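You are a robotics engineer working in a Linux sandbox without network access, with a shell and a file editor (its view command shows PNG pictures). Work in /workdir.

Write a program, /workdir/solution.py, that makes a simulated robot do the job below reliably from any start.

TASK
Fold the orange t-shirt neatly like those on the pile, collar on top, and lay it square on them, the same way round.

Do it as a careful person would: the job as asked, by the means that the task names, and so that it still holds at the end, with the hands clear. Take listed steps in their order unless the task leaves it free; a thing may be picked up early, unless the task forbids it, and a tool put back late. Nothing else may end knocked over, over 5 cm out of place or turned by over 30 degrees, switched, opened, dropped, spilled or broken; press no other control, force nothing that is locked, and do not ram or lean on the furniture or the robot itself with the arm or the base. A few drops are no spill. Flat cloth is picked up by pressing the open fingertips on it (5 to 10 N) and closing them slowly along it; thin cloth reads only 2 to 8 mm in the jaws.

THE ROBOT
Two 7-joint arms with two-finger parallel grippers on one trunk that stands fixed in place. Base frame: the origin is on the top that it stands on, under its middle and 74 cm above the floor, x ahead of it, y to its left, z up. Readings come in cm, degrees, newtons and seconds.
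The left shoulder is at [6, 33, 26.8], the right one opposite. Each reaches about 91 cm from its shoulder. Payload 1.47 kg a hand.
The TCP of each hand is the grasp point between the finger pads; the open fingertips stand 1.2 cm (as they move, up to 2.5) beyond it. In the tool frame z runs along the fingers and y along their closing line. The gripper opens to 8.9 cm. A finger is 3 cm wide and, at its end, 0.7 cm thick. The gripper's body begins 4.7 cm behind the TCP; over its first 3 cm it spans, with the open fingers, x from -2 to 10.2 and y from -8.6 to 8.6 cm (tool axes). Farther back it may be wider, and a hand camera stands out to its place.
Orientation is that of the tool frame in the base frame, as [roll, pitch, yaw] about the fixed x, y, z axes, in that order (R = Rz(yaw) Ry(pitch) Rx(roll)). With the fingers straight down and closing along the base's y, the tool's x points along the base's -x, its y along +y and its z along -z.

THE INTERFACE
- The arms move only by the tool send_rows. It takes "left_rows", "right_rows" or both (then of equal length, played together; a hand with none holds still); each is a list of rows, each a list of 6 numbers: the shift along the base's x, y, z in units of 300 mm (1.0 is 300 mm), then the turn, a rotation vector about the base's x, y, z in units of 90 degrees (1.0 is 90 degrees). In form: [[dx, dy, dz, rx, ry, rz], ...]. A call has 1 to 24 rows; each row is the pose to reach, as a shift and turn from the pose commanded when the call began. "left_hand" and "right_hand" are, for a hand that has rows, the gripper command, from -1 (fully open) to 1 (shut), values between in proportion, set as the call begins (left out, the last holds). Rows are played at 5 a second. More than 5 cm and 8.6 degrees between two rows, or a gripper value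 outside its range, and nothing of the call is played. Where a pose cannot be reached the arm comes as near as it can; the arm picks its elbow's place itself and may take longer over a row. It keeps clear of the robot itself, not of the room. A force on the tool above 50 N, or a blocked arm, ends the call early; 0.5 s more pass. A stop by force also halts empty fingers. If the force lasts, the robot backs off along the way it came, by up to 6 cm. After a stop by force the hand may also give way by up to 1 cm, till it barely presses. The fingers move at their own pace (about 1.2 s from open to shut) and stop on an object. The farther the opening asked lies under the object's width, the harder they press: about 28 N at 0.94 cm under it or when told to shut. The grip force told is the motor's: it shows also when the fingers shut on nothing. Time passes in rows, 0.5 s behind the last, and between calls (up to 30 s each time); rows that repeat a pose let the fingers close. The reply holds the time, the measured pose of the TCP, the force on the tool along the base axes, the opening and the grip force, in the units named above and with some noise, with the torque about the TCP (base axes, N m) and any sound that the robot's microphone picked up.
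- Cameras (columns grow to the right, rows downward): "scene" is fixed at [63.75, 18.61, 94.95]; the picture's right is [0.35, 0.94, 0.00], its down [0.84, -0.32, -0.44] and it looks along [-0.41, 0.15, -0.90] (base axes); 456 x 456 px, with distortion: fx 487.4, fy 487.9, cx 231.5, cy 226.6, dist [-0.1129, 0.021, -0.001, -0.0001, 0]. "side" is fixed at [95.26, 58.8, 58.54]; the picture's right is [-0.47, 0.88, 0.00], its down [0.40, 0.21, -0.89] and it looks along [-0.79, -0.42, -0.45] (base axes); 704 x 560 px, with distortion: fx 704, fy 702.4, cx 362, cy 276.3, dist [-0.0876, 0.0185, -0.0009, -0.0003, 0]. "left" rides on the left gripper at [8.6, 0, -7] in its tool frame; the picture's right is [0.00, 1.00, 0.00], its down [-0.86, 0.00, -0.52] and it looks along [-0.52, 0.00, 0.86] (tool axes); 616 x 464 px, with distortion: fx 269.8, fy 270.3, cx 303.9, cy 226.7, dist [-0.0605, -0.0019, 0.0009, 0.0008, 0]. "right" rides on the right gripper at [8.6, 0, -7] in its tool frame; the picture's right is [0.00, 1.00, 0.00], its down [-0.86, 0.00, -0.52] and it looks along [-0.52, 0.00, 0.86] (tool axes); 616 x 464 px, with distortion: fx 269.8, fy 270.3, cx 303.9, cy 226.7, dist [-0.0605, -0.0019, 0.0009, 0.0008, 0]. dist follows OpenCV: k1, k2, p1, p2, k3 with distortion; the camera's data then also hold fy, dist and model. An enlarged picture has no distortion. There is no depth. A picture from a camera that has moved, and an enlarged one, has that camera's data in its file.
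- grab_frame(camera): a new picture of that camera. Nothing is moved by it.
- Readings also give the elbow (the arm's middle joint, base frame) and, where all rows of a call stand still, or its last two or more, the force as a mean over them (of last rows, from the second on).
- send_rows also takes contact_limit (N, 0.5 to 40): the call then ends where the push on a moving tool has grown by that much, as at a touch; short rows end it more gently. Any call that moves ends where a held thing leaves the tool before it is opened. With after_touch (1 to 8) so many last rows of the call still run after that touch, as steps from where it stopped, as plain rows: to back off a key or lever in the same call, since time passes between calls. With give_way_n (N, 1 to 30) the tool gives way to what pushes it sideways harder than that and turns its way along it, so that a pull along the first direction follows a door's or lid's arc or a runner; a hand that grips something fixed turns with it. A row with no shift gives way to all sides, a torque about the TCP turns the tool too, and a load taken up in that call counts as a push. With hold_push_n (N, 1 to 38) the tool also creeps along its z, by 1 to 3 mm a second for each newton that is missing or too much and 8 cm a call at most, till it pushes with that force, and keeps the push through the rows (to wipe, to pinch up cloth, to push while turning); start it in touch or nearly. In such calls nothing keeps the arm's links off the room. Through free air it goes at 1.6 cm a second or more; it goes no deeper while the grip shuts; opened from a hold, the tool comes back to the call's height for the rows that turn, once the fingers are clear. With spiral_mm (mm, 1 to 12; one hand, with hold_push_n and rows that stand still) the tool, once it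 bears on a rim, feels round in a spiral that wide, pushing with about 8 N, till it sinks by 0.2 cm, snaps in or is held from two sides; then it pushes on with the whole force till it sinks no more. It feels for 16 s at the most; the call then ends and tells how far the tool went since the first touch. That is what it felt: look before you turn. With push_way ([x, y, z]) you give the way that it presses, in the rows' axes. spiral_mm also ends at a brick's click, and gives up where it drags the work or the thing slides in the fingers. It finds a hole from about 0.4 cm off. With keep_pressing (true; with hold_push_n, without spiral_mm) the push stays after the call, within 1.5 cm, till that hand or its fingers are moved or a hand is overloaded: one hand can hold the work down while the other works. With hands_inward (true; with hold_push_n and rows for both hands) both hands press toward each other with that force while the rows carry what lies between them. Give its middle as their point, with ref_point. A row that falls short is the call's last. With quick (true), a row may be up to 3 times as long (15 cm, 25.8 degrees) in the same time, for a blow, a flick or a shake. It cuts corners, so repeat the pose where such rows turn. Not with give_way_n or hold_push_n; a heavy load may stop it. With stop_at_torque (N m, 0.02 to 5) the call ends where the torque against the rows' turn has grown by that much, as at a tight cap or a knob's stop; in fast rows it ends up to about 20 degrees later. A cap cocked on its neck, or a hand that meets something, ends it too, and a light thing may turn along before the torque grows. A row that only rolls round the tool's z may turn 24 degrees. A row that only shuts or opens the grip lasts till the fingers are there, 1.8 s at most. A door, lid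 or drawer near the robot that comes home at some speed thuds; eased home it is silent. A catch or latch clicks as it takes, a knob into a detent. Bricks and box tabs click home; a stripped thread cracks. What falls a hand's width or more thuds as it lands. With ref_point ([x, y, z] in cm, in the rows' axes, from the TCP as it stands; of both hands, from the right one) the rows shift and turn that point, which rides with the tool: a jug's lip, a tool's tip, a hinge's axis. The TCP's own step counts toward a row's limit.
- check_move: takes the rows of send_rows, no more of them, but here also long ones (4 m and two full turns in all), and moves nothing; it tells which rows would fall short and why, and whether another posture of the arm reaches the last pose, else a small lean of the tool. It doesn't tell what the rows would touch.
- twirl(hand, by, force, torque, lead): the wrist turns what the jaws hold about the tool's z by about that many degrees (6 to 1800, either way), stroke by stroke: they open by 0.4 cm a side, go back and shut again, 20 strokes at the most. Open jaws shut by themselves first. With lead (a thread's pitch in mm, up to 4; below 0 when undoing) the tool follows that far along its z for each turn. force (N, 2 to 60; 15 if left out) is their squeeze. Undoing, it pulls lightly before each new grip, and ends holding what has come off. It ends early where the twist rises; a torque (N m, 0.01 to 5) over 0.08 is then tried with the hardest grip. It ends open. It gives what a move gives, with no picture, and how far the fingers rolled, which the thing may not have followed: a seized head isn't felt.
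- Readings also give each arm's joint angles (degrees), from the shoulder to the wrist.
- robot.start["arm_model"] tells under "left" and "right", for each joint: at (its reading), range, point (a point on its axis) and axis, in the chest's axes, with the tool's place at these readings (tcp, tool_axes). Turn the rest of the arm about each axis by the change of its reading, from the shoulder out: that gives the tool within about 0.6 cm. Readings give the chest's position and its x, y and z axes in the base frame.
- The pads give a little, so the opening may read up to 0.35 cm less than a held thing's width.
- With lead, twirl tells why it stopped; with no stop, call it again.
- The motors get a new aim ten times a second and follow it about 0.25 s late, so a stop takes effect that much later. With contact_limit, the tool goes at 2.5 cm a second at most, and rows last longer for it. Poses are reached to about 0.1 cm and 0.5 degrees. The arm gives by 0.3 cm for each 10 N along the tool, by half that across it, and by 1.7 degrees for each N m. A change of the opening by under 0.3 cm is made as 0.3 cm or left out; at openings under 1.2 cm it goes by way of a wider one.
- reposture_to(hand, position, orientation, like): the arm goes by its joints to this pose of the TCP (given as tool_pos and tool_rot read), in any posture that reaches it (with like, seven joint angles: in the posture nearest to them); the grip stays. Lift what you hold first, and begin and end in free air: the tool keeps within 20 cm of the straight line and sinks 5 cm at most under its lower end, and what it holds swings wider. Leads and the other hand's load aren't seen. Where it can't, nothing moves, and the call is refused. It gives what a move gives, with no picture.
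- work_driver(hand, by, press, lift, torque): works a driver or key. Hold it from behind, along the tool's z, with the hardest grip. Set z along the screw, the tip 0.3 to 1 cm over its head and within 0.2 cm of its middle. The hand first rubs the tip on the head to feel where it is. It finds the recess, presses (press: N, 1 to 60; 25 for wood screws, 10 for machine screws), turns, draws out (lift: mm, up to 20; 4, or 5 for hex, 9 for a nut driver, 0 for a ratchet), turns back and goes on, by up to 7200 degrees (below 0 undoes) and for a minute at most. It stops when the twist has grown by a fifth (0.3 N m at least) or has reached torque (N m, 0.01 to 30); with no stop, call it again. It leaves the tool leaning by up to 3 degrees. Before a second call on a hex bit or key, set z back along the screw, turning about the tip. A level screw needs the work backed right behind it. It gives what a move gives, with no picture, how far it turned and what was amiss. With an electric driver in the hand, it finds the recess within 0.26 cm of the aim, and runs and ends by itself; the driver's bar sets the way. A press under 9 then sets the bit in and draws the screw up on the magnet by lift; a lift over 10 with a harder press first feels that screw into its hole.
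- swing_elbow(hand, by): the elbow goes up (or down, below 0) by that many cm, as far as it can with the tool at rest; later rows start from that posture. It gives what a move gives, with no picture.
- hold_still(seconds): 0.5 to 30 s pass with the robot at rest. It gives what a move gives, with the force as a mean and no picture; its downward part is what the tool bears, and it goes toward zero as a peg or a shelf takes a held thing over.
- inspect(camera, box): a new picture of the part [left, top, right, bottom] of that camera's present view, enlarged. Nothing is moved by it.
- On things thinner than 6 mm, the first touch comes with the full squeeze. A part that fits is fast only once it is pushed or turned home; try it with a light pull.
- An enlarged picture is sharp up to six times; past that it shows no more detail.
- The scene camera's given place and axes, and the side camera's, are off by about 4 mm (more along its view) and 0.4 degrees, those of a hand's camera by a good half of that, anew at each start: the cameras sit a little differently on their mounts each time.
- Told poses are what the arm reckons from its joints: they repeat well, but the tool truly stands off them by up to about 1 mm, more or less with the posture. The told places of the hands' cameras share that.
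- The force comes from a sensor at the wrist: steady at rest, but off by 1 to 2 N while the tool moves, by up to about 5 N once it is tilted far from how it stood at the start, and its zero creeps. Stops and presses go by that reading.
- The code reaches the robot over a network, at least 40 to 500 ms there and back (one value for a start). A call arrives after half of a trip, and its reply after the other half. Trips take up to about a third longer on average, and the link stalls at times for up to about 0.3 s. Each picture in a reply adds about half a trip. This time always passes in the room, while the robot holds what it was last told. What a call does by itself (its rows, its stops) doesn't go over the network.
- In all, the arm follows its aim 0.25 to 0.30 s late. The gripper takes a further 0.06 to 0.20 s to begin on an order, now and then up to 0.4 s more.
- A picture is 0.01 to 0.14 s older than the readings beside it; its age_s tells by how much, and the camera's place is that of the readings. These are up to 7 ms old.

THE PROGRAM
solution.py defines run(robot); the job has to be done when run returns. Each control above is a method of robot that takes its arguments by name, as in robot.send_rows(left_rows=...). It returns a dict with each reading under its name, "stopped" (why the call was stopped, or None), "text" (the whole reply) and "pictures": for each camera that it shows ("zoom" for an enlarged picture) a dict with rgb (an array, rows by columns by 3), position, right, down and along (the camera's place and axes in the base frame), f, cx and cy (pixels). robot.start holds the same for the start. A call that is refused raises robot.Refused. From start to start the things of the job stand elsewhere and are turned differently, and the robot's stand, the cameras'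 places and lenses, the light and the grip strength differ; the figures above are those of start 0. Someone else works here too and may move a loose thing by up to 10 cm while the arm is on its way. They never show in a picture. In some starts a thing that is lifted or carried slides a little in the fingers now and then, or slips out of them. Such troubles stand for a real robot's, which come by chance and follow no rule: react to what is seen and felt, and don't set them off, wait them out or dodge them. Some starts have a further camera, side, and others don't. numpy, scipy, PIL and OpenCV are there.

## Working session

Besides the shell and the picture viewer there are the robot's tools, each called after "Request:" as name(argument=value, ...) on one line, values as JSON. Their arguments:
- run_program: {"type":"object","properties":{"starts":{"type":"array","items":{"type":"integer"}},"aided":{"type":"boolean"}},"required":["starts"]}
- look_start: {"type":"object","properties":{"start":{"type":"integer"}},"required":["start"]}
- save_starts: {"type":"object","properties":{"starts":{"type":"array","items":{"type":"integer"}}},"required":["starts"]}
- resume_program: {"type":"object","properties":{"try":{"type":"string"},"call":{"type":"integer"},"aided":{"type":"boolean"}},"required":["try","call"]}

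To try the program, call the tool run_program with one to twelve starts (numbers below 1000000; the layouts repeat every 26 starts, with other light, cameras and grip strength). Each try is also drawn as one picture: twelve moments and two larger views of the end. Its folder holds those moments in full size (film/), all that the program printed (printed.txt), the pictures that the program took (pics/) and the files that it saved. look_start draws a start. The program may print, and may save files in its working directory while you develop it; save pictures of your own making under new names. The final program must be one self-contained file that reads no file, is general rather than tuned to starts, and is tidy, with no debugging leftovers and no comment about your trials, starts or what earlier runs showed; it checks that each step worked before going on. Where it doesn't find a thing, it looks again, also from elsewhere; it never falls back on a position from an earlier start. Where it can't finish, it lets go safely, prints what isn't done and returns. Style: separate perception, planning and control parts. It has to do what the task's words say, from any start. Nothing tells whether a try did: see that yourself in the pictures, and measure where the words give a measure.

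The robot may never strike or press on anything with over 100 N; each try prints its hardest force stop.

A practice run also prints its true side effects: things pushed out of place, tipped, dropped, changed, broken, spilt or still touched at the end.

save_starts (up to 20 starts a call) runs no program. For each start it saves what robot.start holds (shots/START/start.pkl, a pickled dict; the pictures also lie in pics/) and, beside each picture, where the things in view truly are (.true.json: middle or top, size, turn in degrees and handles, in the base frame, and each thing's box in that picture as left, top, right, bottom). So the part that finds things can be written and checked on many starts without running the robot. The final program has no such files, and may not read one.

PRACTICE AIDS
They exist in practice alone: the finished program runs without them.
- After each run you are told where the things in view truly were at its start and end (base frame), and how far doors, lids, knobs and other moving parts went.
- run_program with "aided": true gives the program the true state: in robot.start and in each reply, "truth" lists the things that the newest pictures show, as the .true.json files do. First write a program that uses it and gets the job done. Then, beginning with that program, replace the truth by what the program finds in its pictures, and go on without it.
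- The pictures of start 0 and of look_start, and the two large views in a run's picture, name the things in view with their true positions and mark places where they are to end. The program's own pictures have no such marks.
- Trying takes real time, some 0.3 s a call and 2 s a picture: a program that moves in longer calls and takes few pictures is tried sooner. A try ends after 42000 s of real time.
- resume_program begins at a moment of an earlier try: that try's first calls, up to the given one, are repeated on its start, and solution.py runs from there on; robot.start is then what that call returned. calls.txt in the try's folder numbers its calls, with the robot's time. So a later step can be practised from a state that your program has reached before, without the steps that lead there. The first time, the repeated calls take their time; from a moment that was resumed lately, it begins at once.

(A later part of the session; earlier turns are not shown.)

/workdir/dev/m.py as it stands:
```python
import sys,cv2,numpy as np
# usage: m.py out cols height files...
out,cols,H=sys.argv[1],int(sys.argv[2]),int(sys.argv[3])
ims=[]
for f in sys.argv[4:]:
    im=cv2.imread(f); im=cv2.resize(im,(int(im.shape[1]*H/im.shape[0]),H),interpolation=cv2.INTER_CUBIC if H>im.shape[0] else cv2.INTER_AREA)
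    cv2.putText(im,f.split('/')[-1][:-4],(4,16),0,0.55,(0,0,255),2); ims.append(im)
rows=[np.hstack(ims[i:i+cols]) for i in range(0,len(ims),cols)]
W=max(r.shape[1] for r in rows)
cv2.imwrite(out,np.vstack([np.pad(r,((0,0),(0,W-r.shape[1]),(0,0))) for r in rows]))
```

View /workdir/out/a.png

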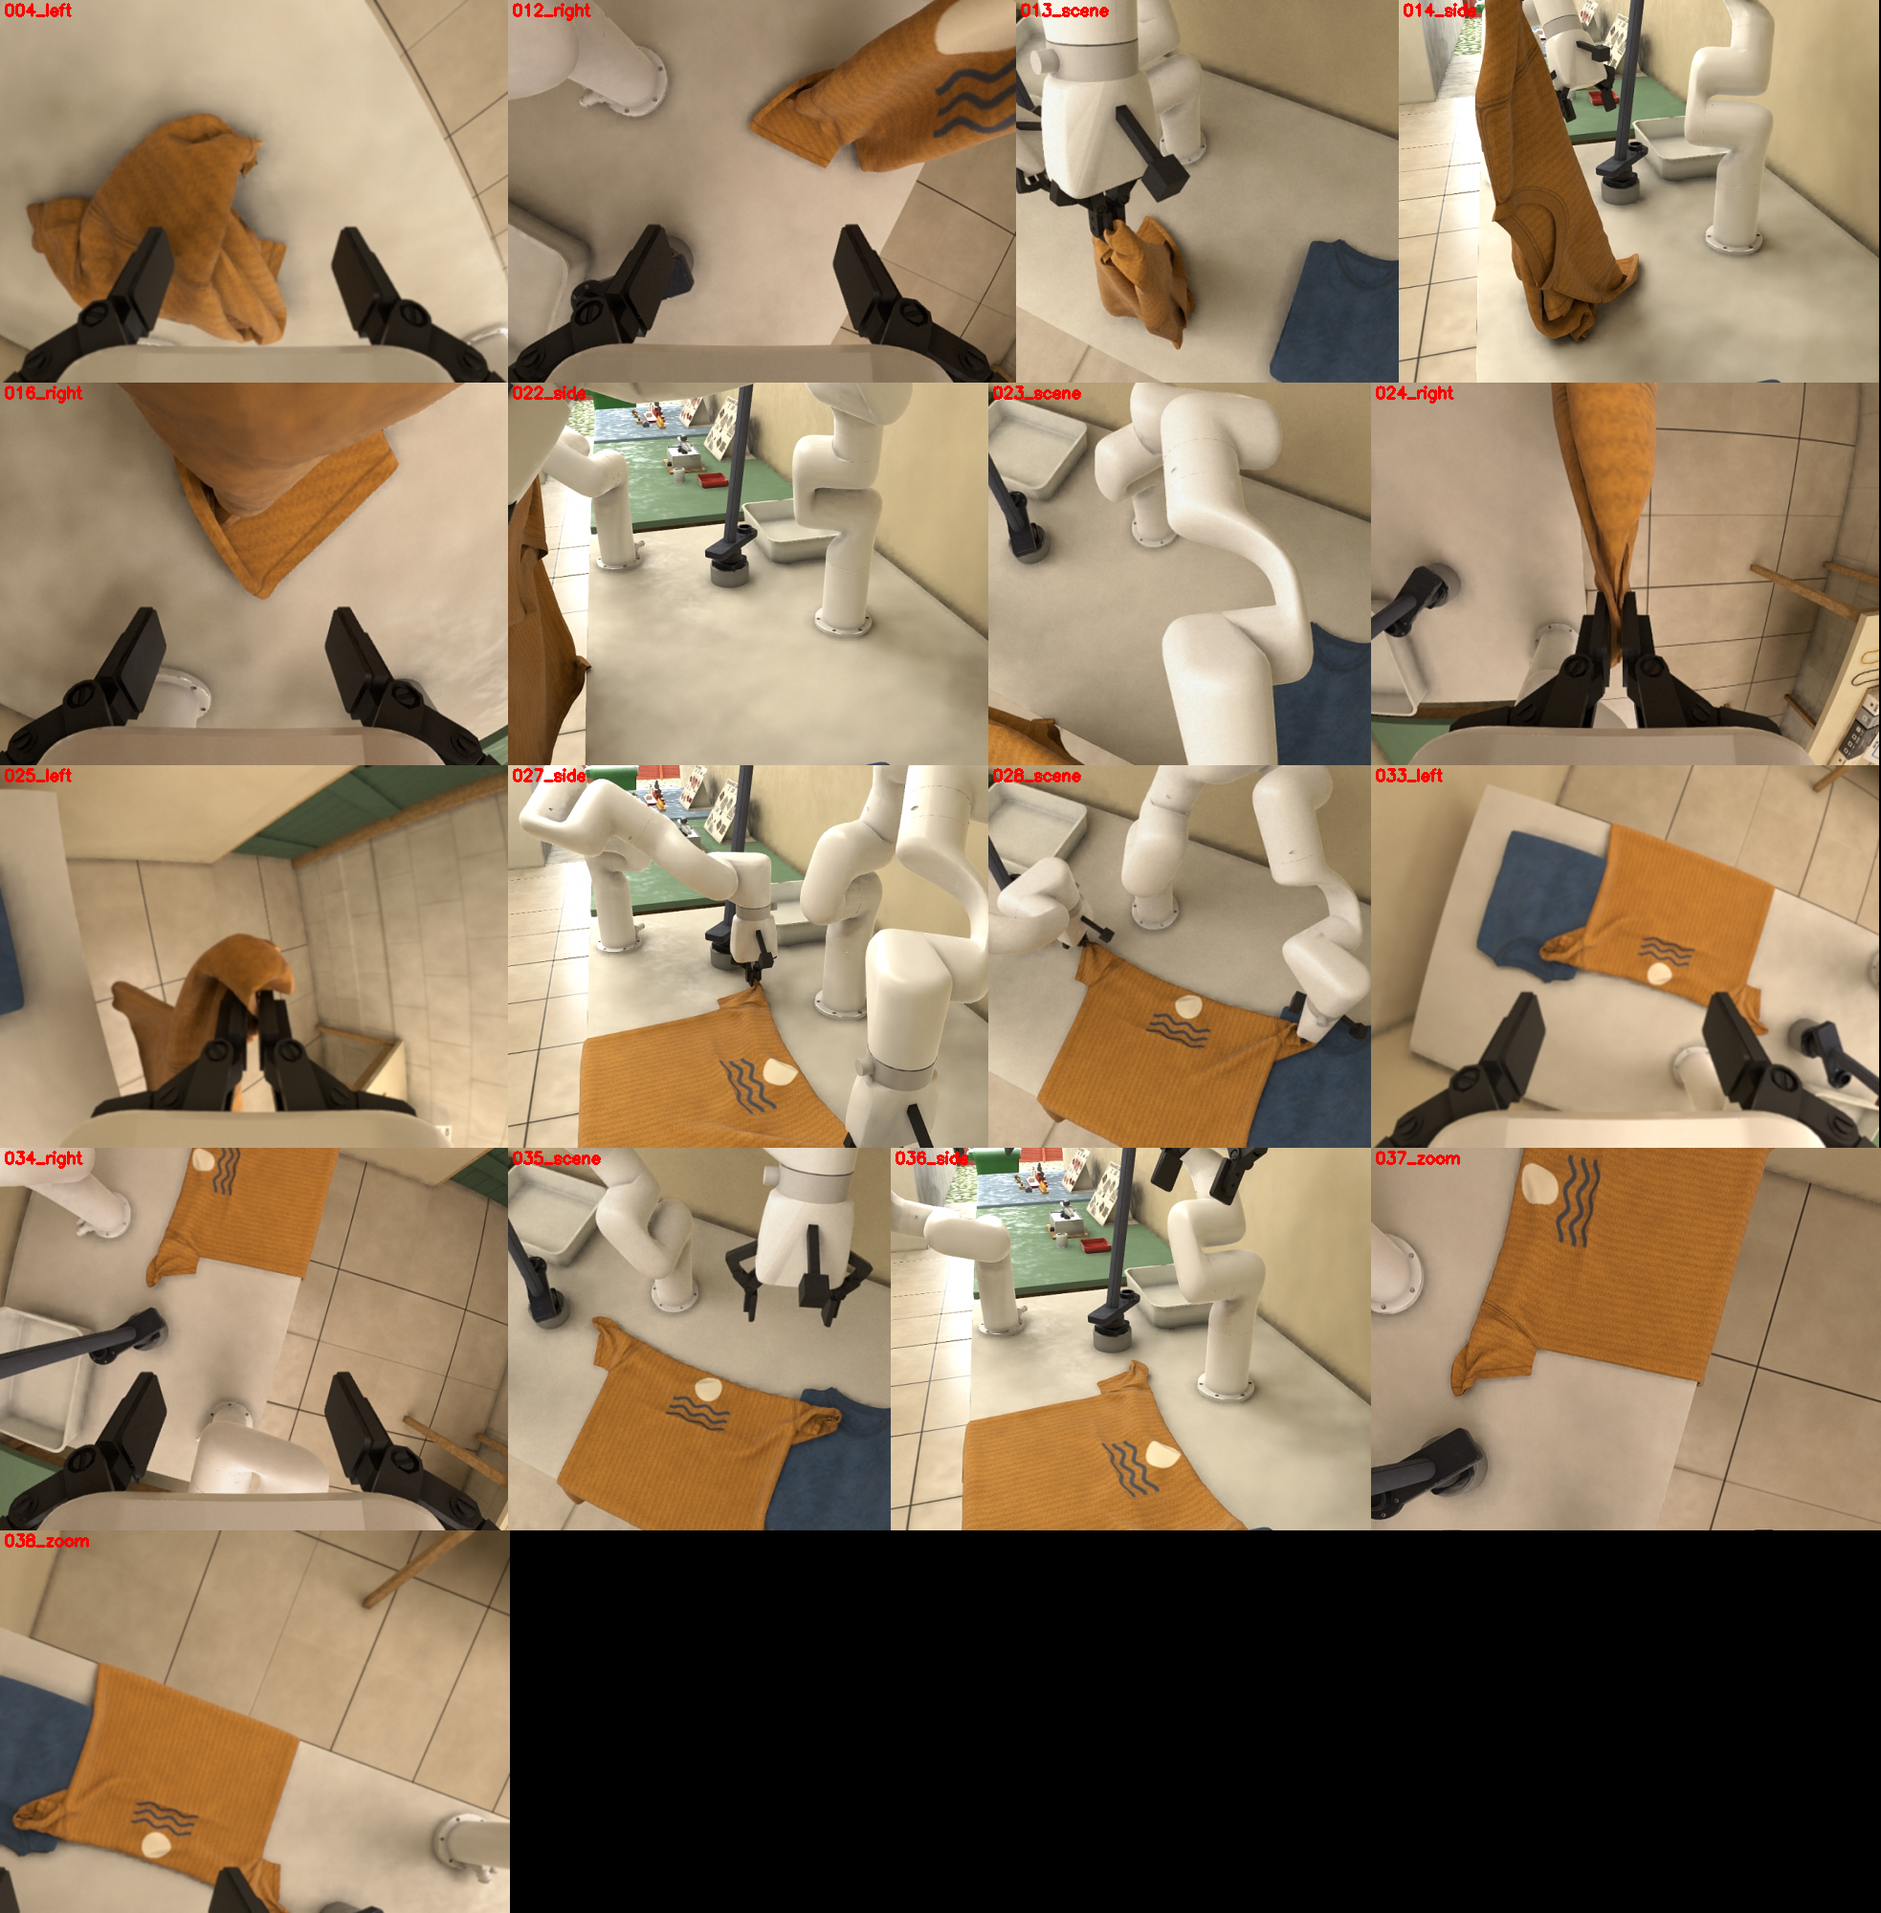

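```bash
cd /workdir; f=""; for k in 3 5 13 25 2; do P=runs/005_start$k/pics; f="$f $(ls $P/*right.png | sed -n 2p) $(ls $P/*side.png | sed -n 2p)  $(ls $P/*left.png | tail -1) $(ls $P/*scene.png | tail -1)"; done; python3 dev/m.py out/a.png 4 340 $f
for k in 5 13 25; do echo == $k; grep -A3 -E "^\[(5|6|7|1[2-7])\]" runs/005_start$k/log.txt | cut -c1-150 | grep -v "^--"| awk '/^\[/{printf "\n%s %s %s ",$1,$2,$3} /^    [LR]/{sub(/q\[.*/,""); printf "%s",$0}'; echo; done
```

```text
== 5

[5] go t=7.9     L[43.94, 6.9, 2.97] F[0.8, 3.6, 8.8] w0.59     R[31.95, -24.96, 39.98] F[0.2, 0.1, -0.1] w8.87 
[6] go t=11.2     L[59.07, 28.06, 47.54] F[0.5, -0.5, -1.4] w0.56     R[31.96, -24.96, 39.97] F[0.2, 0.1, 0.0] w8.87 
[7] go t=12.8     L[59.06, 28.06, 47.56] F[0.5, -0.4, -1.4] w0.56     R[23.96, 10.18, 30.0] F[0.1, -0.3, 0.1] w8.87 
[13] go t=16.6     L[59.06, 28.08, 47.54] F[0.8, -0.5, -1.6] w0.56     R[31.73, 24.01, 2.32] F[3.2, 1.4, 8.9] w6.0 
[14] go t=19.0     L[59.07, 28.08, 47.54] F[0.8, -0.6, -1.5] w0.56     R[31.79, 23.91, 2.78] F[0.1, -0.3, 1.2] w0.41 
[15] go t=23.4     L[77.01, 19.15, 46.08] F[0.8, -0.8, -1.2] w0.56     R[36.02, -21.96, 45.92] F[0.4, 0.4, -0.9] w0.36 
== 13

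[5] go t=8.7     L[45.12, 26.7, 2.9] F[-1.9, 0.7, 11.7] w0.7     R[32.05, -24.92, 39.97] F[0.2, 0.3, -0.4] w8.89 
[6] go t=11.2     L[62.04, 34.04, 41.6] F[0.2, 0.1, -1.4] w0.62     R[32.05, -24.92, 39.97] F[0.3, 0.4, -0.4] w8.89 
[7] go t=13.6     L[61.97, 33.99, 41.53] F[0.0, -0.1, -0.7] w0.62     R[19.43, 14.8, 30.02] F[0.4, 0.2, -0.4] w8.89 
[13] go t=17.2     L[62.04, 34.02, 41.57] F[0.1, -0.1, -1.0] w0.62     R[20.8, 17.94, 25.61] F[0.4, 0.5, -0.6] w8.89 
[14] go t=18.7     L[62.04, 34.02, 41.58] F[0.1, -0.1, -0.8] w0.62     R[20.82, 18.01, 25.68] F[0.2, 0.7, -0.2] w0.0 
[15] go t=22.1     L[78.48, 20.54, 45.95] F[0.1, 0.2, -0.9] w0.62     R[37.45, -20.57, 45.96] F[0.1, 0.0, -0.4] w0.0 
== 25

[5] go t=6.3     L[46.82, 25.78, 2.97] F[-2.1, 2.8, 10.4] w0.48     R[31.98, -25.02, 40.04] F[0.4, 0.3, -0.3] w8.88 
[6] go t=8.8     L[59.3, 25.28, 51.61] F[-0.1, -0.5, -2.3] w0.43     R[31.98, -25.02, 40.04] F[0.4, 0.3, -0.1] w8.88 
[7] go t=10.2     L[59.22, 25.3, 51.6] F[-0.5, -0.8, -2.1] w0.43     R[22.48, 7.04, 29.94] F[0.2, -0.2, -0.3] w8.88 
[13] go t=13.9     L[59.22, 25.31, 51.61] F[-0.3, -0.1, -1.9] w0.43     R[30.3, 20.89, 2.51] F[-0.4, 0.4, 4.2] w5.08 
[14] go t=15.7     L[59.22, 25.31, 51.61] F[-0.3, -0.2, -2.0] w0.43     R[30.36, 20.75, 2.73] F[0.8, -1.6, 3.5] w0.48 
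[15] go t=19.2     L[78.53, 20.44, 46.0] F[-0.6, -0.4, -2.1] w0.43     R[37.34, -20.52, 45.88] F[0.2, 0.4, -0.8] w0.41 
```

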